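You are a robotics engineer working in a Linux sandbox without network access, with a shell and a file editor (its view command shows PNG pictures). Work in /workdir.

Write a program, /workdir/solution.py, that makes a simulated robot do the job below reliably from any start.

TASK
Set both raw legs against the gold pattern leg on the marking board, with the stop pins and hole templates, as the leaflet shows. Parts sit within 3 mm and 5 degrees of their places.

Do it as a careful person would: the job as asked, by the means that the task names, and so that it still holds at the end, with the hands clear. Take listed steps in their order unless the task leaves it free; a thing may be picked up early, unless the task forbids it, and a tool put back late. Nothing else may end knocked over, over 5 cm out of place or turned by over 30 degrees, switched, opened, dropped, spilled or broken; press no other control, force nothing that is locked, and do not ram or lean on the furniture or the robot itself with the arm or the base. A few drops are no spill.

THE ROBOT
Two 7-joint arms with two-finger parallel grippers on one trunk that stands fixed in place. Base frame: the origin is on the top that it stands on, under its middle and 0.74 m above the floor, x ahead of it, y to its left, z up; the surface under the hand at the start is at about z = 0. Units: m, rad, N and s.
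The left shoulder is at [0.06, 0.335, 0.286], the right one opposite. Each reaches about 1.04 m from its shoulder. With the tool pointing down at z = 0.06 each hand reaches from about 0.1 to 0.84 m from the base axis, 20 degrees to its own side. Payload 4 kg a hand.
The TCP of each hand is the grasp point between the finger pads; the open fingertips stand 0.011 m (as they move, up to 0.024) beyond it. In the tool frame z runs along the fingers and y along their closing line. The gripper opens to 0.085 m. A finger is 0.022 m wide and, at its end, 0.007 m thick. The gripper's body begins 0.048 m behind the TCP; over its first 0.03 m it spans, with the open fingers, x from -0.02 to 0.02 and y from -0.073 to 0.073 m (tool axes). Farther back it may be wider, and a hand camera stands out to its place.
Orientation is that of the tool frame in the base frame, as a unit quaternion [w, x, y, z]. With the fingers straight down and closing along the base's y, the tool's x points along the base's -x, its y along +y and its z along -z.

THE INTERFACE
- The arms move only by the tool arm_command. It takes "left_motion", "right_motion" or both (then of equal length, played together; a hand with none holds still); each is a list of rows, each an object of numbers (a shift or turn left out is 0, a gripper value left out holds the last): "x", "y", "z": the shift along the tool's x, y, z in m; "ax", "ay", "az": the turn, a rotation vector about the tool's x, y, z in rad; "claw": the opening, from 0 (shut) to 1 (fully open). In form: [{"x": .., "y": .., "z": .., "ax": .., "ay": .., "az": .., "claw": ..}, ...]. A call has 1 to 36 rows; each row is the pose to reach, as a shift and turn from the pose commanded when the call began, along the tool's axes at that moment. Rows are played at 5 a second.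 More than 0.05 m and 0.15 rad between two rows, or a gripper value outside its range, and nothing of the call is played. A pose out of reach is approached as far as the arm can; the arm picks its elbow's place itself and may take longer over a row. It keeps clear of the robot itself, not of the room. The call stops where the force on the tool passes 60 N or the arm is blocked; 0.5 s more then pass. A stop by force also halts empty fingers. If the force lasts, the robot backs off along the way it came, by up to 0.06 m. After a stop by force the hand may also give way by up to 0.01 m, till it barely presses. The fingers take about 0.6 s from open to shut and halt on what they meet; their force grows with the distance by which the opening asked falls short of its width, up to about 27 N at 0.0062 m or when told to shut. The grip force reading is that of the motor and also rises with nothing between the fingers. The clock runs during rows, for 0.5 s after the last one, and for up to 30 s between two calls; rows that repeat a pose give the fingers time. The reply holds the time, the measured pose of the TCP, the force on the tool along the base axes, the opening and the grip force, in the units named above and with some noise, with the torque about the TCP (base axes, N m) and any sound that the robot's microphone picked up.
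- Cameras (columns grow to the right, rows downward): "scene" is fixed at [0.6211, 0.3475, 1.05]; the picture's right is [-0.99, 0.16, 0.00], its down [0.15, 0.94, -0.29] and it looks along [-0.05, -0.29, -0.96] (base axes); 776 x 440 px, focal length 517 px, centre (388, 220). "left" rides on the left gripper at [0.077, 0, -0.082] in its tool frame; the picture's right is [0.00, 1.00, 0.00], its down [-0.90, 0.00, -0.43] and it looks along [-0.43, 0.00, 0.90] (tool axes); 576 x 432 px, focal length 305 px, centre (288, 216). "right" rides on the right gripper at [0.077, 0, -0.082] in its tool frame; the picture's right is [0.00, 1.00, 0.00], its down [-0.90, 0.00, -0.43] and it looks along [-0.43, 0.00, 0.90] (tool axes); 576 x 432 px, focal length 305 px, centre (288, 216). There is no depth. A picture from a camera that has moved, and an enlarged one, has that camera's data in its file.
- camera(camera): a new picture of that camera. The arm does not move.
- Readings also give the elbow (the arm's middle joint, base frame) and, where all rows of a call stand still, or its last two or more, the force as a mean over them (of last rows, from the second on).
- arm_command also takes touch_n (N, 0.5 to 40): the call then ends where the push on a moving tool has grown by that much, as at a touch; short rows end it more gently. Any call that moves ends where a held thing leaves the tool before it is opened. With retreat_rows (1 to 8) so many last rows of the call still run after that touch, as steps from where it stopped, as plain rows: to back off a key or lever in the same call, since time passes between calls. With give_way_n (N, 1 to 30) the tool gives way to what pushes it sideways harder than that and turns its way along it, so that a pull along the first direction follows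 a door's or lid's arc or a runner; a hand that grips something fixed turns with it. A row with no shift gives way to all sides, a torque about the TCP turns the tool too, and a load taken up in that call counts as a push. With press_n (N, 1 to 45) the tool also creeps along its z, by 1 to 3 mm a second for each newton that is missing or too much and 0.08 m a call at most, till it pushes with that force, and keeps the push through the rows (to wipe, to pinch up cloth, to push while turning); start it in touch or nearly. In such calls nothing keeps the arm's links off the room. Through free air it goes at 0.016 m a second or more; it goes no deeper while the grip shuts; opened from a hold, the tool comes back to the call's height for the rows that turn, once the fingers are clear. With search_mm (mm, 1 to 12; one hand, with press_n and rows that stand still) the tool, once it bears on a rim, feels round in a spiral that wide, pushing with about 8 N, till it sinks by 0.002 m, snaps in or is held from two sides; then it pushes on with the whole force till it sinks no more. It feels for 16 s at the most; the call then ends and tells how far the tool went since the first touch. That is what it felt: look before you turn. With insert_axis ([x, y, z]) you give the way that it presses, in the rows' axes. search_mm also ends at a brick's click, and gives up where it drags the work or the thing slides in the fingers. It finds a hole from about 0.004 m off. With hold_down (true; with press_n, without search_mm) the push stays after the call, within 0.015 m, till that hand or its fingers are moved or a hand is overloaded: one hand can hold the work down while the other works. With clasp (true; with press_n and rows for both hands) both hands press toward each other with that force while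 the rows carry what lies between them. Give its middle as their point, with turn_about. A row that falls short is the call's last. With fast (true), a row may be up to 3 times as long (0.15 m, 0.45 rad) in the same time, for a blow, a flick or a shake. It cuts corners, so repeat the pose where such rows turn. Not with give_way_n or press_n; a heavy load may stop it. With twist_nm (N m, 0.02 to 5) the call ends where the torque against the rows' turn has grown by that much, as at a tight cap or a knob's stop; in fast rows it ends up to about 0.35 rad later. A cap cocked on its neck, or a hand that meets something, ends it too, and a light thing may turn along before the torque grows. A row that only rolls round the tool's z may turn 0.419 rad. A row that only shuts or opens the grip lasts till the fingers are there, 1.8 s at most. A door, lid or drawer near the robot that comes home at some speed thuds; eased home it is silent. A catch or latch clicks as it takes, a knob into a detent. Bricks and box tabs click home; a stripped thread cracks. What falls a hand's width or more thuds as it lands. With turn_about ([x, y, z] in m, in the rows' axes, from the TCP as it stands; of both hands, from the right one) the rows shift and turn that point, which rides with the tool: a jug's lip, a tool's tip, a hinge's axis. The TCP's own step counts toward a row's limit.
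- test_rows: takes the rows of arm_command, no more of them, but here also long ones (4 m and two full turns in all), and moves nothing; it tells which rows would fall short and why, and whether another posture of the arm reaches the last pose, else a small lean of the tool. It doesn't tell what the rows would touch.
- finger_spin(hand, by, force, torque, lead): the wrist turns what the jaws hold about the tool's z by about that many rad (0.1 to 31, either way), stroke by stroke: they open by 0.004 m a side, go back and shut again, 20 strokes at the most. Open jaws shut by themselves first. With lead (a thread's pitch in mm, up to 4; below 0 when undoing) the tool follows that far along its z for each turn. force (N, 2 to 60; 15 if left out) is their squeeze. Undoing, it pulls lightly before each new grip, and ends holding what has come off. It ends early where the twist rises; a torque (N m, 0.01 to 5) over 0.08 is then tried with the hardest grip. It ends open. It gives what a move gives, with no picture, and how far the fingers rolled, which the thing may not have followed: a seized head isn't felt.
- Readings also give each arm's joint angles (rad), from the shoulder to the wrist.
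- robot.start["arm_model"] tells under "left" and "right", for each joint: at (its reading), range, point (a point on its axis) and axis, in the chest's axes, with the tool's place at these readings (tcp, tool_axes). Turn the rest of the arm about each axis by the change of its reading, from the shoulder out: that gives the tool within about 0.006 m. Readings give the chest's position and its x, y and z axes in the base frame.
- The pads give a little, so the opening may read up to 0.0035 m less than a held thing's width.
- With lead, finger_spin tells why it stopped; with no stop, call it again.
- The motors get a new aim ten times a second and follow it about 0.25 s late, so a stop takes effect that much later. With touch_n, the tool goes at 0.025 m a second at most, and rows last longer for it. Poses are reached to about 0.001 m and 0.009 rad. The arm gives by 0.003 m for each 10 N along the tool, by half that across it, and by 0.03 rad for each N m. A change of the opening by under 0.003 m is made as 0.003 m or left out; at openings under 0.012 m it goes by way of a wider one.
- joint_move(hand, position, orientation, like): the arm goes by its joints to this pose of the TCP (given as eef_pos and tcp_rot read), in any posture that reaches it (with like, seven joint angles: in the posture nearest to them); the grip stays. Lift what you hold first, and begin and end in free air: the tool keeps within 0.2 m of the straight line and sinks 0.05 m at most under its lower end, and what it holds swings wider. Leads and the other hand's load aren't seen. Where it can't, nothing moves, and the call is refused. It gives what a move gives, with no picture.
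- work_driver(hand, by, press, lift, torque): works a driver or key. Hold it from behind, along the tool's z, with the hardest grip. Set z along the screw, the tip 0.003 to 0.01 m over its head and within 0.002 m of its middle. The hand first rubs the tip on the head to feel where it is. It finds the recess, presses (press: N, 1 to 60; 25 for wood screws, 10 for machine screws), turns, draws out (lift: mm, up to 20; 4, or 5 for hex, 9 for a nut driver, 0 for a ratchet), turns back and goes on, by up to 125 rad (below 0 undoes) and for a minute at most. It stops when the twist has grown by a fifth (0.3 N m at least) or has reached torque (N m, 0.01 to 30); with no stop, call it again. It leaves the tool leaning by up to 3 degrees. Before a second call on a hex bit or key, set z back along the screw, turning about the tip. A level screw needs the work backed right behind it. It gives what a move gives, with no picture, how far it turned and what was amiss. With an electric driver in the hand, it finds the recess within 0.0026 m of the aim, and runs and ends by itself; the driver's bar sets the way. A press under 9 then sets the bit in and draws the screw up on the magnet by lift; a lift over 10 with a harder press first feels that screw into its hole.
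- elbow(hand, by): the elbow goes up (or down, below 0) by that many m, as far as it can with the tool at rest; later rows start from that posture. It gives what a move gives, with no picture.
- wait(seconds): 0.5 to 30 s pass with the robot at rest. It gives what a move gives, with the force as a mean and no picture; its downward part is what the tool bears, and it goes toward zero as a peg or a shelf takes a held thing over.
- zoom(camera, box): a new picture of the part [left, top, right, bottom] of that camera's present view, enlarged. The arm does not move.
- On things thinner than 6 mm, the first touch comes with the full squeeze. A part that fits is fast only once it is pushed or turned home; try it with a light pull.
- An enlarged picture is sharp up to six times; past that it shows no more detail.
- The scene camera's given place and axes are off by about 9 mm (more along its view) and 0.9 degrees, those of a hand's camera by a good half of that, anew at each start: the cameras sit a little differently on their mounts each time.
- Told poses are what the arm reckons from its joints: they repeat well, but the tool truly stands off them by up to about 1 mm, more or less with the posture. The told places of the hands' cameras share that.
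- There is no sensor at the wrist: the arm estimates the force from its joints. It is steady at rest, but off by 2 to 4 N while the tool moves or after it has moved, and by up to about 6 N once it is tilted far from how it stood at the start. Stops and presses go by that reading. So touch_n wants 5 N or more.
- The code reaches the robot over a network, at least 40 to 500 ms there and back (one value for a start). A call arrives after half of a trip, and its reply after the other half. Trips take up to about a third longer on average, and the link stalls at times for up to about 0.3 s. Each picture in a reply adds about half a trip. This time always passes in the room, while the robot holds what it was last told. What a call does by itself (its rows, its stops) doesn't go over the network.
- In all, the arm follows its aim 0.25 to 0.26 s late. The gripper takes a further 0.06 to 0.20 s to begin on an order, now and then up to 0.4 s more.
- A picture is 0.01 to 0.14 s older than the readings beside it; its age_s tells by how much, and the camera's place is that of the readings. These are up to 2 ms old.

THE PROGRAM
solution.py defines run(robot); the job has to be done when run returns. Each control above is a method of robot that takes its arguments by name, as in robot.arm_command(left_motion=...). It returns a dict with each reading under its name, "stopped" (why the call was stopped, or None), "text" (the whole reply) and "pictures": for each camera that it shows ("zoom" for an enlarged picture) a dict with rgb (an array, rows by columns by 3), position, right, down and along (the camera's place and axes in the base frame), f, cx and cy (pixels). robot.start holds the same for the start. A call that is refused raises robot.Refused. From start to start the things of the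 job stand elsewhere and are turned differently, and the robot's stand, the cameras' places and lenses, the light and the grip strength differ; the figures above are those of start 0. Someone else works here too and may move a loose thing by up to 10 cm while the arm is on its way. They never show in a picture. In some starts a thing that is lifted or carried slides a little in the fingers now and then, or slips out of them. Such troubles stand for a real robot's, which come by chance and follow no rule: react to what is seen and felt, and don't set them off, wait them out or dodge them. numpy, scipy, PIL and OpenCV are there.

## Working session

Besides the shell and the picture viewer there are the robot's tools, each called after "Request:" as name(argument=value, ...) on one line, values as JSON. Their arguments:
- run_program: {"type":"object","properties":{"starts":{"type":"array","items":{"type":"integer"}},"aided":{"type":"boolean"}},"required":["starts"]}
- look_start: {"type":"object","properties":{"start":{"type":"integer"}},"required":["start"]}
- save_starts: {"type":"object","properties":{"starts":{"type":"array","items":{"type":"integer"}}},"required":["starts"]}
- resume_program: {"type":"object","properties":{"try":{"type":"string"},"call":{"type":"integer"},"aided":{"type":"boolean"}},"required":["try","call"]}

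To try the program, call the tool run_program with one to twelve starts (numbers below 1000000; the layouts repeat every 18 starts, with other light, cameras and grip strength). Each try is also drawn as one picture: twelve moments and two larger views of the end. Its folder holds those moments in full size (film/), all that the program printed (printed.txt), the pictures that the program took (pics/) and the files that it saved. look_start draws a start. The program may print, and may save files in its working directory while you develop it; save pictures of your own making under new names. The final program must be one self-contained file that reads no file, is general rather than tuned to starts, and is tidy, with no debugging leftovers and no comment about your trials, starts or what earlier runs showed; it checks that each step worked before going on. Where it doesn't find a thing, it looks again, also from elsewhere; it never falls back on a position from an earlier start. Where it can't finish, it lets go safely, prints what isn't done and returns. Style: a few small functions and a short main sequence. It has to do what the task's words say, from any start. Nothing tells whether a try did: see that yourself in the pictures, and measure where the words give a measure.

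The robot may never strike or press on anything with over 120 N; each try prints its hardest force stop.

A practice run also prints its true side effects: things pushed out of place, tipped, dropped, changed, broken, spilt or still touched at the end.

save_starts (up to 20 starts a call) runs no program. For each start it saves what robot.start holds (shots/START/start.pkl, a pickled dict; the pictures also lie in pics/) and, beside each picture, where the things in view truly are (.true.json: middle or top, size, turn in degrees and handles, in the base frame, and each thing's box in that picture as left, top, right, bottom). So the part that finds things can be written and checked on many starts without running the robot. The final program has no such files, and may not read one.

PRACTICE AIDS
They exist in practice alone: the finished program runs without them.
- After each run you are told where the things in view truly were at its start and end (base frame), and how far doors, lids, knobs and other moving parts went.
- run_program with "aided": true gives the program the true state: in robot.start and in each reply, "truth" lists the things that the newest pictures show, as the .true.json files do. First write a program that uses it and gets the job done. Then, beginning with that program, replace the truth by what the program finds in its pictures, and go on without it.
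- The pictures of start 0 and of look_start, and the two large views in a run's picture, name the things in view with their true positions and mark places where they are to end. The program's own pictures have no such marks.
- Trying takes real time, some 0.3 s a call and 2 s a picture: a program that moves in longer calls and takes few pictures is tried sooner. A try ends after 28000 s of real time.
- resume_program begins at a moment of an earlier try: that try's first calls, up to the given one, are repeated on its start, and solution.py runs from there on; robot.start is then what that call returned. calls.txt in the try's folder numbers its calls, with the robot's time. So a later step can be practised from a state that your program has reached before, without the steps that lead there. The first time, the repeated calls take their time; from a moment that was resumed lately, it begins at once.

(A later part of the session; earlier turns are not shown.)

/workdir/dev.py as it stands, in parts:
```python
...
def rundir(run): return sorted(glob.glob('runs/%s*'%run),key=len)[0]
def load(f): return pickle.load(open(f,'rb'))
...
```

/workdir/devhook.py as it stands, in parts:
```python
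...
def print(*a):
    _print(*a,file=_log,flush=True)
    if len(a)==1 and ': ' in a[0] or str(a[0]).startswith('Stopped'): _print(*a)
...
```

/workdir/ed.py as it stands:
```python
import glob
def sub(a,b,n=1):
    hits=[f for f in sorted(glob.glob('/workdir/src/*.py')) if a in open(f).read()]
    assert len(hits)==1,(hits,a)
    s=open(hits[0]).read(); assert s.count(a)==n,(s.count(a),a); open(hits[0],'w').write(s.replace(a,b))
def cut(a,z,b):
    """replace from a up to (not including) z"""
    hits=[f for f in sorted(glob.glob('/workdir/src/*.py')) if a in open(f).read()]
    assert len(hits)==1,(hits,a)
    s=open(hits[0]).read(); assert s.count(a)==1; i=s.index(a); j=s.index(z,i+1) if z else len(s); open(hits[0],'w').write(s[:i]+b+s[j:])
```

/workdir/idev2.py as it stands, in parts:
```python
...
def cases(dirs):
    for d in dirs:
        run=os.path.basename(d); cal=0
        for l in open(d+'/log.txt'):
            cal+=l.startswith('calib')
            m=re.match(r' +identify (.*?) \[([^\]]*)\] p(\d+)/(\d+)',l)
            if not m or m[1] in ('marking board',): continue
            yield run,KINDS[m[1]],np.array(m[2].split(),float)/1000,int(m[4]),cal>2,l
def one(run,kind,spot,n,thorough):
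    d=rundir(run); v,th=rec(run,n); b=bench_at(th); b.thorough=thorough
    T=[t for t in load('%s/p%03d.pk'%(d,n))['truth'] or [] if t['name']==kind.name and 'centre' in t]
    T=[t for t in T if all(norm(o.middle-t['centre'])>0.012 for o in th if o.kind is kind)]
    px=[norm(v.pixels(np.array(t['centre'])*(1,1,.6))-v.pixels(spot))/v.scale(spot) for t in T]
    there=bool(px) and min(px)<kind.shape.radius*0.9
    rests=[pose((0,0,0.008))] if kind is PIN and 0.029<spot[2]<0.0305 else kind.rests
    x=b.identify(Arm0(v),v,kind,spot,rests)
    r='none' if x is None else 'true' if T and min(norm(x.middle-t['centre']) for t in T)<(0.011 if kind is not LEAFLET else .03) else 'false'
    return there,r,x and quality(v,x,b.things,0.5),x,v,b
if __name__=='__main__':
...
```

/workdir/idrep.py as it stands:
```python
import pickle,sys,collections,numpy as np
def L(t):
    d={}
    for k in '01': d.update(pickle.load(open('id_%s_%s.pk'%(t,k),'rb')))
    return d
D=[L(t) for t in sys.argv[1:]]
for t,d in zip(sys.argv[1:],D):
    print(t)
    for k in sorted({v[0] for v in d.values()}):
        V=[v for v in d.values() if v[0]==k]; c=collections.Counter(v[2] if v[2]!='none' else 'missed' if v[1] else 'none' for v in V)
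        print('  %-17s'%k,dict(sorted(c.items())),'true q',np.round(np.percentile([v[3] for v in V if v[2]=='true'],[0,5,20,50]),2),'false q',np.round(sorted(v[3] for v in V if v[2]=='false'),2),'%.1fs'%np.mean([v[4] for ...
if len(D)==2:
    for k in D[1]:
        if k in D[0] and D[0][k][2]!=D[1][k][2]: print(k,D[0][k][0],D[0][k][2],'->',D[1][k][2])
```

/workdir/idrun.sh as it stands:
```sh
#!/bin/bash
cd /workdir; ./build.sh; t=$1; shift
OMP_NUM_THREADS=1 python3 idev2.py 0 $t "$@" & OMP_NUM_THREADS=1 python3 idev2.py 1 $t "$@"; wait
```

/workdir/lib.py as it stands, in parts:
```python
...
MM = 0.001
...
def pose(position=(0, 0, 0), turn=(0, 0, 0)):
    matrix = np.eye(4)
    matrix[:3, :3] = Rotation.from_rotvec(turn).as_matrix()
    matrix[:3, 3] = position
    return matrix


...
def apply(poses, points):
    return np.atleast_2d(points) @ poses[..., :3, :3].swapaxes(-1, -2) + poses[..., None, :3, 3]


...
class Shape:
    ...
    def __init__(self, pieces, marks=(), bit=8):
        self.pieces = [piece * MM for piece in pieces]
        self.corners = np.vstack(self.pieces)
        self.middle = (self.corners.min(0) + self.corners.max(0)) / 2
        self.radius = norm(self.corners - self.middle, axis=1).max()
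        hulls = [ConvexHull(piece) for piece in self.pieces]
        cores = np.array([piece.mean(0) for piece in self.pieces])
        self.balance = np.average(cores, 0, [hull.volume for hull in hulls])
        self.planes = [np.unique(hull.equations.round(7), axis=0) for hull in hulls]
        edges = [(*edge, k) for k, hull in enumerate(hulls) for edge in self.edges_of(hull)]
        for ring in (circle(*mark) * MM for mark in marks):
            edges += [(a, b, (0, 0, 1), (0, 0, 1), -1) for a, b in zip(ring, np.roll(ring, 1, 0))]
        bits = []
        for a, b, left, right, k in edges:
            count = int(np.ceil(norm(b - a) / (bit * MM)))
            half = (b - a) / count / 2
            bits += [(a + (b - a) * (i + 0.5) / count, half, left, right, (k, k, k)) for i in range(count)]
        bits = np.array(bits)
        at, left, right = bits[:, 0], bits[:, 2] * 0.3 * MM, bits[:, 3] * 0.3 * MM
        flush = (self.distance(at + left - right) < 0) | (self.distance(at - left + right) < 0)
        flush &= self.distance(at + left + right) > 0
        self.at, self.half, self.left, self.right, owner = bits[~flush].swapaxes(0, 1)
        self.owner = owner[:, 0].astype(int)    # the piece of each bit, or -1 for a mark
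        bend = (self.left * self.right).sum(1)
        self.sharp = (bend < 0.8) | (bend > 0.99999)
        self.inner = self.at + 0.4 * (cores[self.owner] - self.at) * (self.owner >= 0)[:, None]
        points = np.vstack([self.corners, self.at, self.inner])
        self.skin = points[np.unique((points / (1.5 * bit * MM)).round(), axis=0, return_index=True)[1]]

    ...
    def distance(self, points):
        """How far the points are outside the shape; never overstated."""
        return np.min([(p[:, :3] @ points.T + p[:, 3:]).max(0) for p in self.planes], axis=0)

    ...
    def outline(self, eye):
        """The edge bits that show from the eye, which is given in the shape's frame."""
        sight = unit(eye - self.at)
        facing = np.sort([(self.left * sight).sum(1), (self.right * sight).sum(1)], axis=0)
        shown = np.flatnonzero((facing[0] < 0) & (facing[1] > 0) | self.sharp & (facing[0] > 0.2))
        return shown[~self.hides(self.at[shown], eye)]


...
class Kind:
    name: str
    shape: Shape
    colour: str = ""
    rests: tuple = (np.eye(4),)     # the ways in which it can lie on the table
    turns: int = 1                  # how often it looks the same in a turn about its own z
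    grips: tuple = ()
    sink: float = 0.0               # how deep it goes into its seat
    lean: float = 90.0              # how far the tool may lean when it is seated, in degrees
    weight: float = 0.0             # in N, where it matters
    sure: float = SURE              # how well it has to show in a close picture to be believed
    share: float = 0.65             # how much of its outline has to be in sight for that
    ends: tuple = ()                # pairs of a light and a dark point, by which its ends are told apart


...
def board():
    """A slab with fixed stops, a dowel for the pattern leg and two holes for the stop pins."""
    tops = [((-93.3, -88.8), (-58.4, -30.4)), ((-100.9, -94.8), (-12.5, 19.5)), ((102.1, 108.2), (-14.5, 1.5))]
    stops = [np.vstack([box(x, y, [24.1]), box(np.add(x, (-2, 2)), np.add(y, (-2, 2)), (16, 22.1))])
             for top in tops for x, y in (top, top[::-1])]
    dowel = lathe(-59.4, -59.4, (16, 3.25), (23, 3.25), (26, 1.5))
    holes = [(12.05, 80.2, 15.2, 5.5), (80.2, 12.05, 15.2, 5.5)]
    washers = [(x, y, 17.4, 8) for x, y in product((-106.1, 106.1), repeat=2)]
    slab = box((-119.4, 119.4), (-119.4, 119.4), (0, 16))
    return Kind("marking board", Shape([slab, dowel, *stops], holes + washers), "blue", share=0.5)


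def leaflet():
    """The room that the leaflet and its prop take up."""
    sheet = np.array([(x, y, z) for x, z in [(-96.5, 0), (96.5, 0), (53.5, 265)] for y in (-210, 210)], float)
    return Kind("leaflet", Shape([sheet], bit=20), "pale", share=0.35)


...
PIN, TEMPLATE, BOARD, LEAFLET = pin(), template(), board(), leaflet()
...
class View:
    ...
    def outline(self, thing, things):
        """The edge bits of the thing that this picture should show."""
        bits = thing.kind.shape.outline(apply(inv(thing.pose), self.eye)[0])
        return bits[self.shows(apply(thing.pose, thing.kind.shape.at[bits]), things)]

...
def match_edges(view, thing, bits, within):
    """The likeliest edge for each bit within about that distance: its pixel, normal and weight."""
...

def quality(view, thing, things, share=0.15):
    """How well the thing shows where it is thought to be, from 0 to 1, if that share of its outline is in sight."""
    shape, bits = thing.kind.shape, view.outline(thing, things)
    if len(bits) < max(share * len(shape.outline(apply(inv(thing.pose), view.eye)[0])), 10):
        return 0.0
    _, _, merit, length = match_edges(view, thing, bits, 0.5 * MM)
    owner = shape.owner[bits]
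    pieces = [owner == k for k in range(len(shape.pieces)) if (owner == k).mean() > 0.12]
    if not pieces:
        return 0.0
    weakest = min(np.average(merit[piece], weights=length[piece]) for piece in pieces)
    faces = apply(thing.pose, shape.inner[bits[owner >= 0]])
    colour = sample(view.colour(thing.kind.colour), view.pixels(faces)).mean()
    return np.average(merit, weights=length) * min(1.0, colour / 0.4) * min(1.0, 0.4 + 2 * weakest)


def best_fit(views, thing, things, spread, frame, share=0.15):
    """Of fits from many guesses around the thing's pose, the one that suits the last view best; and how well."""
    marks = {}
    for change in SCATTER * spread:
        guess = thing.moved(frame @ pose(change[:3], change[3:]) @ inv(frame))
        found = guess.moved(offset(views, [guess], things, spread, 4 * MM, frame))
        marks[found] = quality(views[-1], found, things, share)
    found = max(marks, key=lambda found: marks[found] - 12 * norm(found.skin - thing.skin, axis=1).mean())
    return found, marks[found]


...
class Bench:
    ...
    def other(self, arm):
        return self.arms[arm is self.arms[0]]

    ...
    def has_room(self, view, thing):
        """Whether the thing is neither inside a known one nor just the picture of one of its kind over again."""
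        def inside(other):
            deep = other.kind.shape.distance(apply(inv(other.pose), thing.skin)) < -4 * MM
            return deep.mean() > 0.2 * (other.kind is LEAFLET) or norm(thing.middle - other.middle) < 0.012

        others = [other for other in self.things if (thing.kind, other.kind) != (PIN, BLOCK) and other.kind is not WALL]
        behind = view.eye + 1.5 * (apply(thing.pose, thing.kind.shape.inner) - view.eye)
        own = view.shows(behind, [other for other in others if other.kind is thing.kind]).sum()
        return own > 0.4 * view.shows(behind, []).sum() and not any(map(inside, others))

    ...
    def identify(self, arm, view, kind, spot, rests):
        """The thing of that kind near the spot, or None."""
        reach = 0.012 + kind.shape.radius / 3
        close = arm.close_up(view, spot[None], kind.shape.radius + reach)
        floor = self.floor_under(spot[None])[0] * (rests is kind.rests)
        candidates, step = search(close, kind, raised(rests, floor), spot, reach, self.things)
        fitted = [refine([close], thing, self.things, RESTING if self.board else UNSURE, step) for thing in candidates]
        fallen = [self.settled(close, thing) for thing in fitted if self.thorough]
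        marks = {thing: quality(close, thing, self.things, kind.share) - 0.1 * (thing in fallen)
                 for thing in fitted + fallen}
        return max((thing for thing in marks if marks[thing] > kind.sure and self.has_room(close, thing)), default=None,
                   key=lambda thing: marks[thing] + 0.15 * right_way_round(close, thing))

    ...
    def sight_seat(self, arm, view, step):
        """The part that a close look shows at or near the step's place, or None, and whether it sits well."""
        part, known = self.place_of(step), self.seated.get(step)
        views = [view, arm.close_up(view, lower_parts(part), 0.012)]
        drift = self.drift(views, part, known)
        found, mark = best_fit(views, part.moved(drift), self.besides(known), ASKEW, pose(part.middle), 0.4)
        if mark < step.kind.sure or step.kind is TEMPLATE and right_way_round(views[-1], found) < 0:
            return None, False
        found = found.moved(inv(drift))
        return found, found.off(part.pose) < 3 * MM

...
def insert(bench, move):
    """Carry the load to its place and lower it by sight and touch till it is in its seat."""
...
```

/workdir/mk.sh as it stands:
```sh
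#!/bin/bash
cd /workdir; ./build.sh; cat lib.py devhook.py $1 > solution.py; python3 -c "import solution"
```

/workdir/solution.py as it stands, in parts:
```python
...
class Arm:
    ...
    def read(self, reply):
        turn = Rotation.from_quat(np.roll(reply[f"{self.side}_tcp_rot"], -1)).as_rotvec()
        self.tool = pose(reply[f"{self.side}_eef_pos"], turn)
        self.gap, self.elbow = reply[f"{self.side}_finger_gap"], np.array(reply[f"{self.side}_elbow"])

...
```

View /workdir/v/a.png

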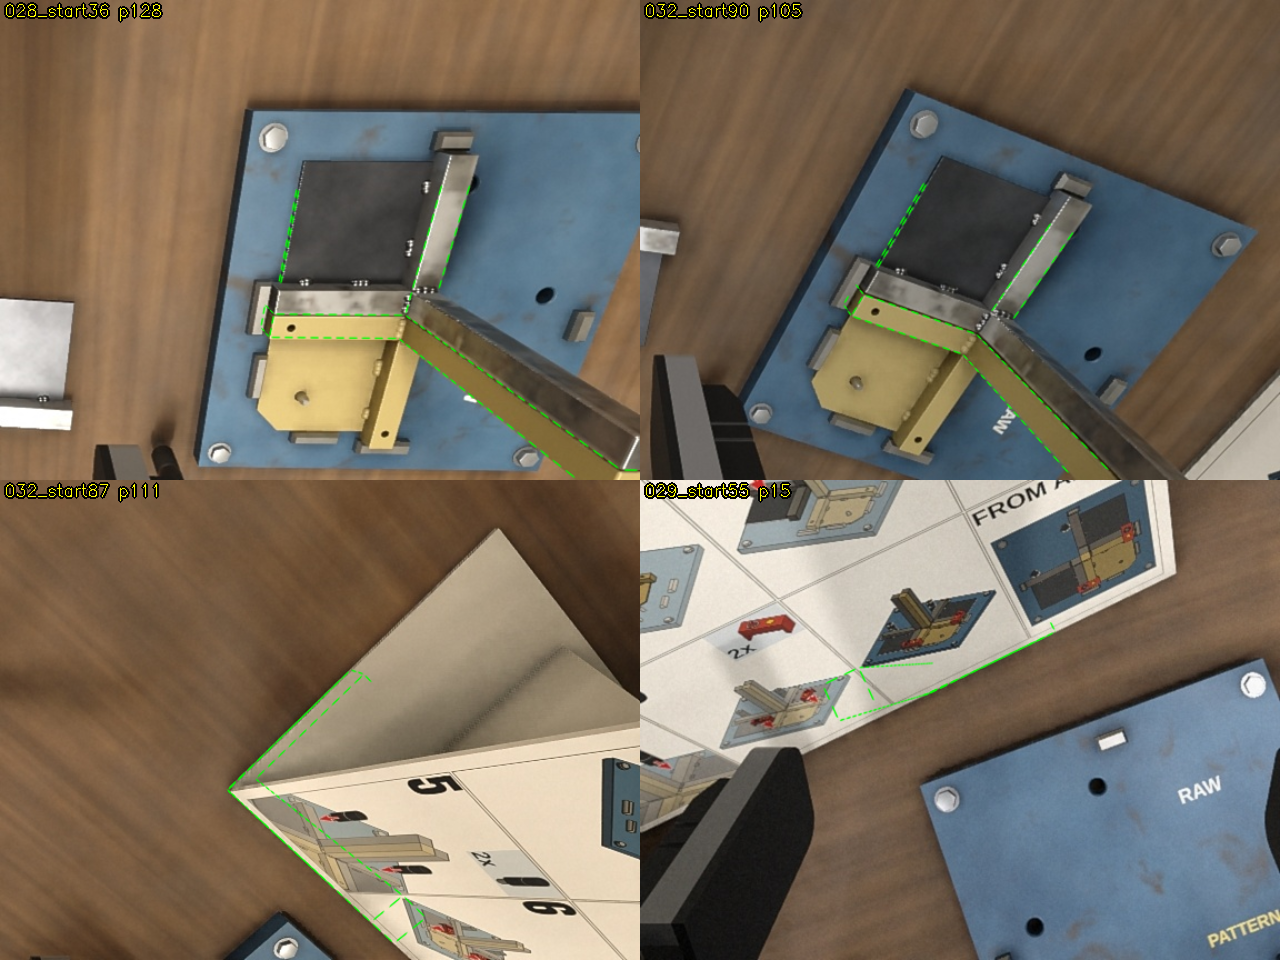

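```bash
cd /workdir && cat > /tmp/e5.py <<'EOF'
import sys; sys.path.insert(0,'/workdir')
from ed import *
sub('''    share: float = 0.65             # how much of its outline has to be in sight for that
''','')
sub('''"pale", share=0.35)''','''"pale")''')
sub('''"blue", share=0.5)''','''"blue")''')
sub('''        marks = {thing: quality(close, thing, self.things, kind.share) - 0.1 * (thing in fallen)
                 for thing in fitted + fallen}
''','''        marks = {thing: quality(close, thing, self.things, 0.7) - 0.1 * (thing in fallen) for thing in fitted + fallen}
''')
sub('''        cores = np.array([piece.mean(0) for piece in self.pieces])
        self.balance = np.average(cores, 0, [hull.volume for hull in hulls])
''','''        self.cores = np.array([piece.mean(0) for piece in self.pieces])
        self.balance = np.average(self.cores, 0, [hull.volume for hull in hulls])
''')
sub('''0.4 * (cores[self.owner] - self.at)''','''0.4 * (self.cores[self.owner] - self.at)''')
cut('''        def inside(other):''','''        others = [other for other in self.things if (thing.kind''','''        def inside(other):
            points = np.vstack([apply(thing.pose, thing.kind.shape.cores), *[thing.skin] * (other.kind is not LEAFLET)])
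            depth = -other.kind.shape.distance(apply(inv(other.pose), points)).min()
            return depth > 4 * MM or norm(thing.middle - other.middle) < 0.012

''')
cut('''def quality(view, thing, things, share=0.15):''','''    _, _, merit, length = match_edges(view, thing, bits, 0.5 * MM)''','''def quality(view, thing, things, share=0.2):
    """How well the thing shows where it is thought to be, from 0 to 1; less with under that share of it in sight."""
    shape, bits = thing.kind.shape, view.outline(thing, things)
    if len(bits) < 10:
        return 0.0
    in_sight = len(bits) / len(shape.outline(apply(inv(thing.pose), view.eye)[0]))
''')
sub('''    return np.average(merit, weights=length) * min(1.0, colour / 0.4) * min(1.0, 0.4 + 2 * weakest)
''','''    return np.average(merit, weights=length) * np.minimum([in_sight / share, colour / 0.4, 0.4 + 2 * weakest], 1).prod()
''')
sub('''def best_fit(views, thing, things, spread, frame, share=0.15):''','''def best_fit(views, thing, things, spread, frame, share=0.2):''')
sub('''ASKEW, pose(part.middle), 0.4)''','''ASKEW, pose(part.middle), 0.55)''')
EOF
python3 /tmp/e5.py && ./build.sh && awk 'length>120' lib.py; sed -i 's/x and quality(v,x,b.things,0.5)/x and quality(v,x,b.things,0.7)/' idev2.py; ./idrun.sh s2; python3 idrep.py base s2
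```

```text
Still running in the background as job /tmp/bash_jobs.1000/b81a7ce4a467 (pid 10720).
```

```bash
cat /tmp/bash_jobs.1000/b81a7ce4a467/stdout /tmp/bash_jobs.1000/b81a7ce4a467/stderr
```

```text
base
  gold pattern leg  {'missed': 3, 'none': 1, 'true': 50} true q [0.55 0.58 0.68 0.75] false q [] 1.6s
  hole template     {'missed': 4, 'none': 7, 'true': 131} true q [0.69 0.77 0.82 0.87] false q [] 2.1s
  leaflet           {'missed': 3, 'none': 3, 'true': 35} true q [0.5  0.63 0.78 0.87] false q [] 0.4s
  pin block         {'false': 16, 'missed': 1, 'none': 153, 'true': 20} true q [0.57 0.57 0.59 0.71] false q [0.48 0.53 0.58 0.58 0.6  0.6  0.61 0.62 0.62 0.64 0.64 0.65 0.65 0.65
 0.7  0.77] 0.4s
  raw leg           {'false': 5, 'missed': 14, 'none': 83, 'true': 103} true q [0.58 0.61 0.66 0.73] false q [0.6  0.62 0.63 0.64 0.76] 1.5s
  stop pin          {'false': 15, 'missed': 5, 'none': 449, 'true': 85} true q [0.5  0.58 0.61 0.64] false q [0.45 0.47 0.47 0.49 0.51 0.51 0.51 0.52 0.52 0.53 0.53 0.53 0.55 0.57
 0.58] 0.4s
s2
  gold pattern leg  {'missed': 3, 'none': 1, 'true': 50} true q [0.55 0.59 0.67 0.75] false q [] 1.6s
  hole template     {'missed': 6, 'none': 7, 'true': 129} true q [0.69 0.78 0.82 0.87] false q [] 2.1s
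  leaflet           {'none': 3, 'true': 38} true q [0.5  0.54 0.59 0.67] false q [] 0.4s
  pin block         {'false': 16, 'none': 153, 'true': 21} true q [0.45 0.57 0.58 0.7 ] false q [0.48 0.53 0.53 0.58 0.58 0.59 0.6  0.6  0.61 0.62 0.62 0.64 0.64 0.65
 0.65 0.77] 0.4s
  raw leg           {'false': 2, 'missed': 12, 'none': 85, 'true': 106} true q [0.55 0.58 0.64 0.73] false q [0.63 0.76] 1.6s
  stop pin          {'false': 3, 'missed': 7, 'none': 446, 'true': 98} true q [0.54 0.58 0.61 0.65] false q [0.52 0.53 0.54] 0.5s
('028_start36', 46) raw leg none -> true
('028_start36', 54) raw leg false -> none
('028_start48', 25) hole template true -> none
('028_start51', 24) stop pin false -> true
('029_start54', 37) raw leg none -> true
('029_start56', 15) stop pin none -> true
('029_start56', 41) stop pin false -> true
('032_start85', 94) raw leg false -> none
('032_start87', 111) raw leg false -> none
('032_start92', 16) stop pin none -> true
('032_start92', 38) raw leg none -> true
('032_start92', 45) stop pin false -> true
('028_start40', 21) stop pin false -> true
('028_start42', 23) stop pin false -> none
('028_start47', 26) stop pin false -> none
('028_start47', 27) stop pin false -> true
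('028_start50', 15) hole template true -> none
('028_start50', 25) pin block none -> true
('028_start52', 14) stop pin false -> true
('029_start55', 51) stop pin false -> true
('029_start55', 162) stop pin true -> none
('029_start57', 45) stop pin none -> true
('029_start61', 12) leaflet none -> true
('029_start61', 22) leaflet none -> true
('029_start61', 27) stop pin false -> none
('029_start61', 58) stop pin false -> true
('032_start101', 16) stop pin none -> true
('032_start84', 42) stop pin none -> true
('032_start84', 45) stop pin none -> true
('032_start86', 12) leaflet none -> true
('032_start86', 20) stop pin false -> none
```

```bash
cd /workdir && cat > /tmp/lf.py <<'EOF'
import sys; sys.path.insert(0,'/workdir')
from idev2 import *
E=[]
for run,kind,spot,n,thorough,l in cases(sorted(glob.glob('runs/02[89]_*')+glob.glob('runs/032_*'))):
    if kind is not LEAFLET: continue
    there,r,q,x,v,b=one(run,kind,spot,n,thorough)
    if x is None: continue
    T=load('%s/p%03d.pk'%(rundir(run),n))['truth']
    t=[t for t in T if t['name']=='leaflet'][0]
    e=x.pose[:3,:3].T@(x.middle-t['centre'])
    gaps=[(int(1000*LEAFLET.shape.distance(apply(inv(x.pose),np.r_[o['centre'][:2],0.01]))[0]),o['name']) for o in T if 'centre' in o and o['name'] in ('raw leg','gold pattern leg','stop pin','hole template','pin block')]
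    print(run,n,'%.2f'%q,(e*1000).round(),min(gaps,default=None))
EOF
OMP_NUM_THREADS=1 python3 /tmp/lf.py
```

```text
028_start36 12 0.74 [-0.  0. -0.] (80, 'gold pattern leg')
028_start40 12 0.69 [-0. -2. -0.] (90, 'gold pattern leg')
028_start41 12 0.81 [ 1. -0. -0.] (111, 'gold pattern leg')
028_start42 12 0.71 [ 2.  1. -0.] (76, 'gold pattern leg')
028_start45 12 0.74 [ 0. -1. -0.] (117, 'gold pattern leg')
028_start47 12 0.60 [-2. -3. -0.] (105, 'gold pattern leg')
028_start48 12 0.74 [-1. -2. -1.] (74, 'raw leg')
028_start50 12 0.67 [ 1. -0. -0.] (103, 'gold pattern leg')
028_start51 12 0.56 [ 1. -1. -0.] (85, 'hole template')
028_start52 12 0.66 [-1. -2. -0.] (97, 'gold pattern leg')
029_start54 12 0.80 [ 1.  1. -0.] (82, 'gold pattern leg')
029_start55 12 0.64 [-2.  2. -0.] (63, 'raw leg')
029_start56 12 0.67 [-1. -3. -1.] (82, 'gold pattern leg')
029_start57 12 0.66 [ 1. -1. -1.] (122, 'gold pattern leg')
029_start59 12 0.80 [-2. -3. -0.] (108, 'gold pattern leg')
029_start61 12 0.58 [ 4.  2. -0.] (76, 'gold pattern leg')
029_start61 22 0.55 [ 4.  2. -1.] (77, 'gold pattern leg')
029_start61 50 0.68 [-0.  2. -1.] (73, 'gold pattern leg')
029_start62 12 0.73 [ 2. -1. -0.] (105, 'gold pattern leg')
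029_start64 12 0.66 [ 2. -1. -0.] (90, 'gold pattern leg')
029_start65 13 0.59 [ 0. -3. -0.] (105, 'gold pattern leg')
029_start67 12 0.65 [ 1. -2. -0.] (84, 'raw leg')
029_start70 12 0.71 [-1. -3. -0.] (96, 'gold pattern leg')
029_start71 12 0.59 [-0. -3. -0.] (116, 'raw leg')
032_start101 12 0.59 [-2. -3. -0.] (105, 'gold pattern leg')
032_start80 12 0.69 [ 2. -1. -0.] (105, 'gold pattern leg')
032_start84 12 0.74 [ 1. -1. -1.] (75, 'raw leg')
032_start85 12 0.71 [ 1.  1. -0.] (84, 'raw leg')
032_start86 12 0.62 [-1. -1. -0.] (103, 'gold pattern leg')
032_start86 23 0.52 [-1. -1. -0.] (103, 'gold pattern leg')
032_start87 12 0.50 [ 0. -1. -0.] (85, 'hole template')
032_start88 12 0.65 [ 0. -3. -1.] (95, 'gold pattern leg')
032_start89 12 0.67 [ 1. -2. -0.] (118, 'raw leg')
032_start90 12 0.76 [-2.  1. -0.] (81, 'gold pattern leg')
032_start92 13 0.63 [ 0.  1. -0.] (85, 'gold pattern leg')
032_start95 12 0.75 [-2. -1. -0.] (107, 'gold pattern leg')
032_start96 12 0.67 [-1. -2. -1.] (73, 'gold pattern leg')
```

```bash
cd /workdir && cat > /tmp/e6.py <<'EOF'
import sys; sys.path.insert(0,'/workdir')
from ed import *
sub('''            points = np.vstack([apply(thing.pose, thing.kind.shape.cores), *[thing.skin] * (other.kind is not LEAFLET)])
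''','''            cores = apply(thing.pose, thing.kind.shape.cores)
            points = cores if other.kind is LEAFLET else np.vstack([cores, thing.skin])
''')
EOF
python3 /tmp/e6.py && ./mk.sh none.py && python3 -c "
import ast;ast.parse(open('solution.py').read())" && OMP_NUM_THREADS=1 python3 cal4.py 0 | tail -8
```

```text
029_start62 [ 1.4 -1.9 -2.5] b [344.6 -45.9] | 1 3 1 2 2 2 | 0.0 0.1 0.0 0.0 0.0 0.0
029_start62 [-1.4  0.8 -7.4] b [346.5 -44.9] | 1 7 1 3 2 1 | 0.0 0.0 0.0 0.1 0.1 0.1
029_start65 [ 4.3 -1.2  6.5] b [ 294.2 -245.6] | 1 6 7 2 3 1 | 0.2 0.0 0.0 0.1 0.0 0.1
029_start65 [3.  1.  4.1] b [ 295.5 -246.4] | 1 2 1 2 1 1 | 0.1 0.1 0.1 0.0 0.1 0.1
029_start70 [2.9 3.7 5.6] b [343.  -95.6] | 1 3 2 1 2 1 | 0.0 0.0 0.0 0.1 0.1 0.0
029_start70 [-1.1 -2.5 -2.3] b [344.7 -96.6] | 1 3 2 2 3 2 | 0.1 0.1 0.1 0.1 0.1 0.1
031_start80 [-5.7 -5.  -3. ] b [345.5 -47.9] | 2 4 1 3 1 2 | 0.2 0.1 0.1 0.3 0.1 0.3
031_start80 [-2.3  4.1  3.1] b [346.3 -46. ] | 2 1 3 1 1 3 | 0.9 0.9 0.9 0.9 0.9 1.0
```

Request:
run_program(starts=[102,103,104,105,106,107,108,109,110,111,112,113], aided=true)

```text
start 102: the program ran to its end; ended at 980 s after 576 calls; force stops 0; side effects: none; picture: runs/033_start102/film.png
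truly, at the start (base frame, m): gold pattern leg middle [0.418, -0.201, 0.089], turned -141.0 degrees; raw leg middle [0.481, 0.199, 0.089], turned -111.0 degrees; stop pin middle [0.188, -0.077, 0.028], turned 83.0 degrees; hole template middle [0.131, -0.29, 0.011], turned 10.0 degrees; raw leg middle [0.306, 0.43, 0.089], turned 14.0 degrees; stop pin middle [0.122, -0.169, 0.028], turned -2.0 degrees; hole template middle [0.361, -0.357, 0.011], turned 124.0 degrees; leaflet middle [0.659, 0.03, 0.133], turned -90.0 degrees; pin block middle [0.28, -0.23, 0.011], turned -90.0 degrees
truly, at the end (base frame, m): gold pattern leg middle [0.3, -0.04, 0.105], turned -180.0 degrees; raw leg middle [0.299, 0.057, 0.105], turned 90.0 degrees; stop pin middle [0.357, 0.085, 0.03], turned 98.0 degrees; hole template middle [0.349, -0.076, 0.033], turned 90.0 degrees; raw leg middle [0.397, -0.04, 0.105], turned -90.0 degrees; stop pin middle [0.425, 0.017, 0.03], turned -3.0 degrees; hole template middle [0.264, 0.008, 0.033], turned -180.0 degrees

start 103: the program ran to its end; ended at 960 s after 575 calls; force stops 0; side effects: none; picture: runs/033_start103/film.png
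truly, at the start (base frame, m): gold pattern leg middle [0.445, -0.395, 0.089], turned -18.0 degrees; raw leg middle [0.455, 0.021, 0.089], turned -70.0 degrees; stop pin middle [0.305, -0.35, 0.028], turned 76.0 degrees; hole template middle [0.337, -0.535, 0.011], turned -46.0 degrees; raw leg middle [0.273, 0.063, 0.089], turned -176.0 degrees; stop pin middle [0.331, -0.406, 0.028], turned -11.0 degrees; hole template middle [0.515, -0.491, 0.011], turned 75.0 degrees; leaflet middle [0.643, -0.078, 0.133], turned -89.0 degrees; pin block middle [0.28, -0.43, 0.011], turned -90.0 degrees
truly, at the end (base frame, m): gold pattern leg middle [0.3, -0.241, 0.105], turned -180.0 degrees; raw leg middle [0.397, -0.24, 0.105], turned -90.0 degrees; stop pin middle [0.357, -0.115, 0.03], turned 49.0 degrees; hole template middle [0.348, -0.277, 0.033], turned 90.0 degrees; raw leg middle [0.299, -0.144, 0.105], turned 90.0 degrees; stop pin middle [0.425, -0.183, 0.03], turned -5.0 degrees; hole template middle [0.263, -0.192, 0.033], turned 180.0 degrees
Trying again: the hole template slipped out of the fingers
Trying again: the hole template is not where it was

start 104: the program ran to its end; ended at 1295 s after 591 calls; force stops 0; side effects: none; picture: runs/033_start104/film.png
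truly, at the start (base frame, m): gold pattern leg middle [0.453, -0.378, 0.089], turned 125.0 degrees; raw leg middle [0.443, 0.087, 0.089], turned -170.0 degrees; stop pin middle [0.277, -0.337, 0.028], turned 119.0 degrees; hole template middle [0.355, -0.564, 0.011], turned -70.0 degrees; raw leg middle [0.42, 0.258, 0.089], turned -115.0 degrees; stop pin middle [0.172, -0.39, 0.036], turned -104.0 degrees; hole template middle [0.243, -0.398, 0.011], turned 5.0 degrees; leaflet middle [0.659, -0.127, 0.133], turned -89.0 degrees; pin block middle [0.178, -0.366, 0.011], turned -104.0 degrees
truly, at the end (base frame, m): gold pattern leg middle [0.3, -0.191, 0.105], turned -180.0 degrees; raw leg middle [0.3, -0.095, 0.105], turned 90.0 degrees; stop pin middle [0.357, -0.065, 0.03], turned 117.0 degrees; hole template middle [0.348, -0.227, 0.033], turned 90.0 degrees; raw leg middle [0.397, -0.19, 0.105], turned -90.0 degrees; stop pin middle [0.425, -0.133, 0.03], turned -99.0 degrees; hole template middle [0.264, -0.143, 0.033], turned 180.0 degrees

start 105: the program ran to its end; ended at 1242 s after 694 calls; force stops 0; side effects: none; picture: runs/033_start105/film.png
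truly, at the start (base frame, m): gold pattern leg middle [0.397, -0.445, 0.089], turned 100.0 degrees; raw leg middle [0.341, 0.022, 0.089], turned 78.0 degrees; stop pin middle [0.192, -0.306, 0.008], turned 175.0 degrees; hole template middle [0.466, -0.537, 0.011], turned 124.0 degrees; raw leg middle [0.418, 0.194, 0.089], turned 72.0 degrees; stop pin middle [0.243, -0.436, 0.028], turned -98.0 degrees; hole template middle [0.467, -0.641, 0.011], turned -112.0 degrees; leaflet middle [0.596, -0.242, 0.133], turned -90.0 degrees; pin block middle [0.164, -0.394, 0.011], turned -92.0 degrees
truly, at the end (base frame, m): gold pattern leg middle [0.3, -0.291, 0.105], turned -180.0 degrees; raw leg middle [0.299, -0.194, 0.105], turned 90.0 degrees; stop pin middle [0.425, -0.233, 0.03], turned -43.0 degrees; hole template middle [0.264, -0.243, 0.033], turned 180.0 degrees; raw leg middle [0.397, -0.29, 0.105], turned -90.0 degrees; stop pin middle [0.357, -0.165, 0.03], turned -110.0 degrees; hole template middle [0.349, -0.327, 0.033], turned 90.0 degrees

start 106: the program ran to its end; ended at 1422 s after 697 calls; force stops 0; side effects: none; picture: runs/033_start106/film.png
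truly, at the start (base frame, m): gold pattern leg middle [0.446, -0.352, 0.089], turned 157.0 degrees; raw leg middle [0.344, 0.11, 0.089], turned -106.0 degrees; stop pin middle [0.342, -0.318, 0.028], turned -93.0 degrees; hole template middle [0.416, -0.493, 0.011], turned 44.0 degrees; raw leg middle [0.307, 0.303, 0.089], turned 127.0 degrees; stop pin middle [0.222, -0.233, 0.008], turned -77.0 degrees; hole template middle [0.315, -0.569, 0.011], turned 153.0 degrees; leaflet middle [0.653, -0.087, 0.133], turned -91.0 degrees; pin block middle [0.161, -0.242, 0.011], turned -79.0 degrees
truly, at the end (base frame, m): gold pattern leg middle [0.299, -0.141, 0.105], turned -180.0 degrees; raw leg middle [0.299, -0.044, 0.105], turned 90.0 degrees; stop pin middle [0.357, -0.015, 0.03], turned -105.0 degrees; hole template middle [0.264, -0.092, 0.033], turned -180.0 degrees; raw leg middle [0.397, -0.141, 0.105], turned -90.0 degrees; stop pin middle [0.425, -0.084, 0.03], turned -169.0 degrees; hole template middle [0.348, -0.177, 0.033], turned 90.0 degrees
Trying again: the hole template slipped out of the fingers
Trying again: the hole template slipped out of the fingers

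start 107: the program ran to its end; ended at 827 s after 482 calls; force stops 0; side effects: none; picture: runs/033_start107/film.png
truly, at the start (base frame, m): gold pattern leg middle [0.464, -0.408, 0.089], turned -52.0 degrees; raw leg middle [0.255, 0.007, 0.089], turned -159.0 degrees; stop pin middle [0.367, -0.384, 0.028], turned 104.0 degrees; hole template middle [0.172, -0.563, 0.011], turned 176.0 degrees; raw leg middle [0.445, 0.21, 0.089], turned -16.0 degrees; stop pin middle [0.307, -0.459, 0.008], turned -123.0 degrees; hole template middle [0.48, -0.517, 0.011], turned -27.0 degrees; leaflet middle [0.656, -0.086, 0.133], turned -93.0 degrees; pin block middle [0.268, -0.408, 0.011], turned -121.0 degrees
truly, at the end (base frame, m): gold pattern leg middle [0.3, -0.24, 0.105], turned -179.0 degrees; raw leg middle [0.299, -0.143, 0.105], turned 90.0 degrees; hole template middle [0.349, -0.277, 0.033], turned 90.0 degrees; raw leg middle [0.397, -0.24, 0.105], turned -90.0 degrees; stop pin middle [0.425, -0.183, 0.03], turned 170.0 degrees; hole template middle [0.263, -0.192, 0.033], turned -180.0 degrees

start 108: the program ran to its end; ended at 1076 s after 557 calls; force stops 0; side effects: none; picture: runs/033_start108/film.png
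truly, at the start (base frame, m): gold pattern leg middle [0.347, -0.12, 0.089], turned 76.0 degrees; raw leg middle [0.805, -0.059, 0.089], turned 178.0 degrees; stop pin middle [0.444, 0.151, 0.028], turned -88.0 degrees; hole template middle [0.368, 0.289, 0.011], turned 71.0 degrees; raw leg middle [0.965, -0.093, 0.089], turned -127.0 degrees; stop pin middle [0.332, 0.19, 0.028], turned 48.0 degrees; hole template middle [0.204, 0.074, 0.011], turned -106.0 degrees; leaflet middle [0.59, -0.311, 0.133], turned 178.0 degrees; pin block middle [0.32, 0.07, 0.011], turned -180.0 degrees
truly, at the end (base frame, m): gold pattern leg middle [0.51, 0.051, 0.105], turned 90.0 degrees; raw leg middle [0.607, 0.051, 0.105], turned 0.0 degrees; stop pin middle [0.635, -0.007, 0.03], turned -77.0 degrees; hole template middle [0.558, 0.087, 0.033], turned 90.0 degrees; raw leg middle [0.511, -0.045, 0.105], turned 180.0 degrees; stop pin middle [0.567, -0.075, 0.03], turned 47.0 degrees; hole template middle [0.474, 0.003, 0.033], turned -1.0 degrees
Trying again: the raw leg is not where it was

start 109: the program ran to its end; ended at 1277 s after 761 calls; force stops 0; side effects: none; picture: runs/033_start109/film.png
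truly, at the start (base frame, m): gold pattern leg middle [0.392, -0.224, 0.089], turned 179.0 degrees; raw leg middle [0.274, 0.261, 0.089], turned 173.0 degrees; stop pin middle [0.109, -0.084, 0.028], turned -47.0 degrees; hole template middle [0.286, -0.369, 0.011], turned 123.0 degrees; raw leg middle [0.427, 0.309, 0.089], turned 174.0 degrees; stop pin middle [0.121, -0.234, 0.028], turned 68.0 degrees; hole template middle [0.436, -0.322, 0.011], turned -48.0 degrees; pin block middle [0.28, -0.23, 0.011], turned -90.0 degrees; leaflet middle [0.613, 0.134, 0.133], turned -84.0 degrees
truly, at the end (base frame, m): gold pattern leg middle [0.3, -0.04, 0.105], turned -180.0 degrees; raw leg middle [0.3, 0.056, 0.105], turned 90.0 degrees; stop pin middle [0.357, 0.085, 0.03], turned -1.0 degrees; hole template middle [0.263, 0.008, 0.033], turned -180.0 degrees; raw leg middle [0.397, -0.04, 0.105], turned -90.0 degrees; stop pin middle [0.425, 0.017, 0.03], turned 49.0 degrees; hole template middle [0.349, -0.077, 0.033], turned 89.0 degrees
Trying again: the raw leg slipped out of the fingers
Trying again: the raw leg slipped out of the fingers
Trying again: the raw leg slipped out of the fingers
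Trying again: the stop pin slipped out of the fingers
Trying again: the hole template slipped out of the fingers

start 110: the program ran to its end; ended at 1230 s after 668 calls; force stops 0; side effects: none; picture: runs/033_start110/film.png
truly, at the start (base frame, m): gold pattern leg middle [0.425, -0.398, 0.089], turned -138.0 degrees; raw leg middle [0.415, -0.005, 0.089], turned -145.0 degrees; stop pin middle [0.18, -0.426, 0.028], turned -127.0 degrees; hole template middle [0.07, -0.443, 0.011], turned 17.0 degrees; raw leg middle [0.265, 0.247, 0.089], turned 74.0 degrees; stop pin middle [0.369, -0.53, 0.028], turned 33.0 degrees; hole template middle [0.416, -0.517, 0.011], turned 36.0 degrees; leaflet middle [0.609, -0.179, 0.133], turned -89.0 degrees; pin block middle [0.23, -0.43, 0.011], turned -90.0 degrees
truly, at the end (base frame, m): gold pattern leg middle [0.25, -0.241, 0.105], turned -180.0 degrees; raw leg middle [0.25, -0.145, 0.105], turned 90.0 degrees; stop pin middle [0.307, -0.115, 0.03], turned -137.0 degrees; hole template middle [0.214, -0.193, 0.033], turned -180.0 degrees; raw leg middle [0.347, -0.241, 0.105], turned -90.0 degrees; stop pin middle [0.375, -0.183, 0.03], turned 27.0 degrees; hole template middle [0.298, -0.277, 0.033], turned 90.0 degrees
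Trying again: the stop pin slipped out of the fingers
Trying again: the hole template slipped out of the fingers

start 111: the program ran to its end; ended at 1086 s after 518 calls; force stops 0; side effects: none; picture: runs/033_start111/film.png
truly, at the start (base frame, m): gold pattern leg middle [0.411, -0.384, 0.089], turned -86.0 degrees; raw leg middle [0.199, 0.15, 0.089], turned 107.0 degrees; stop pin middle [0.194, -0.216, 0.028], turned -51.0 degrees; hole template middle [0.177, -0.359, 0.011], turned 99.0 degrees; raw leg middle [0.385, 0.37, 0.089], turned 24.0 degrees; stop pin middle [0.259, -0.432, 0.028], turned -59.0 degrees; hole template middle [0.273, -0.494, 0.011], turned 52.0 degrees; leaflet middle [0.61, -0.087, 0.133], turned -103.0 degrees; pin block middle [0.28, -0.33, 0.011], turned -90.0 degrees
truly, at the end (base frame, m): gold pattern leg middle [0.3, -0.14, 0.105], turned -180.0 degrees; raw leg middle [0.3, -0.043, 0.105], turned 90.0 degrees; stop pin middle [0.357, -0.015, 0.03], turned -46.0 degrees; hole template middle [0.348, -0.177, 0.033], turned 90.0 degrees; raw leg middle [0.397, -0.141, 0.105], turned -90.0 degrees; stop pin middle [0.425, -0.083, 0.03], turned -58.0 degrees; hole template middle [0.263, -0.091, 0.033], turned -180.0 degrees
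Trying again: the raw leg slipped out of the fingers

start 112: the program ran to its end; ended at 1185 s after 617 calls; force stops 0; side effects: none; picture: runs/033_start112/film.png
truly, at the start (base frame, m): gold pattern leg middle [0.438, -0.398, 0.089], turned -65.0 degrees; raw leg middle [0.351, 0.07, 0.089], turned -108.0 degrees; stop pin middle [0.347, -0.342, 0.028], turned 120.0 degrees; hole template middle [0.138, -0.455, 0.011], turned -76.0 degrees; raw leg middle [0.493, 0.194, 0.089], turned -88.0 degrees; stop pin middle [0.219, -0.359, 0.028], turned 149.0 degrees; hole template middle [0.47, -0.534, 0.011], turned -41.0 degrees; pin block middle [0.28, -0.38, 0.011], turned -90.0 degrees; leaflet middle [0.652, -0.138, 0.133], turned -94.0 degrees
truly, at the end (base frame, m): gold pattern leg middle [0.3, -0.19, 0.105], turned -180.0 degrees; raw leg middle [0.3, -0.094, 0.105], turned 90.0 degrees; stop pin middle [0.357, -0.065, 0.03], turned 113.0 degrees; hole template middle [0.348, -0.227, 0.033], turned 90.0 degrees; raw leg middle [0.397, -0.191, 0.105], turned -90.0 degrees; stop pin middle [0.425, -0.133, 0.03], turned 142.0 degrees; hole template middle [0.263, -0.142, 0.033], turned -179.0 degrees
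Trying again: the hole template is not where it was

start 113: the program ran to its end; ended at 1034 s after 651 calls; force stops 0; side effects: none; picture: runs/033_start113/film.png
truly, at the start (base frame, m): gold pattern leg middle [0.278, -0.124, 0.089], turned -22.0 degrees; raw leg middle [0.76, 0.017, 0.089], turned -83.0 degrees; stop pin middle [0.468, 0.156, 0.028], turned -106.0 degrees; hole template middle [0.118, -0.045, 0.011], turned -76.0 degrees; raw leg middle [0.887, -0.171, 0.089], turned -132.0 degrees; stop pin middle [0.331, 0.189, 0.028], turned 89.0 degrees; hole template middle [0.146, 0.072, 0.011], turned 147.0 degrees; leaflet middle [0.563, -0.319, 0.133], turned -176.0 degrees; pin block middle [0.27, 0.02, 0.011], turned -180.0 degrees
truly, at the end (base frame, m): gold pattern leg middle [0.46, 0.0, 0.105], turned 90.0 degrees; raw leg middle [0.556, 0.001, 0.105], turned 1.0 degrees; stop pin middle [0.585, -0.057, 0.03], turned -114.0 degrees; hole template middle [0.424, -0.048, 0.033], turned 0.0 degrees; raw leg middle [0.459, -0.097, 0.105], turned -180.0 degrees; stop pin middle [0.517, -0.125, 0.03], turned 77.0 degrees; hole template middle [0.508, 0.036, 0.033], turned 90.0 degrees
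Trying again: the hole template slipped out of the fingers
Trying again: the hole template slipped out of the fingers
```

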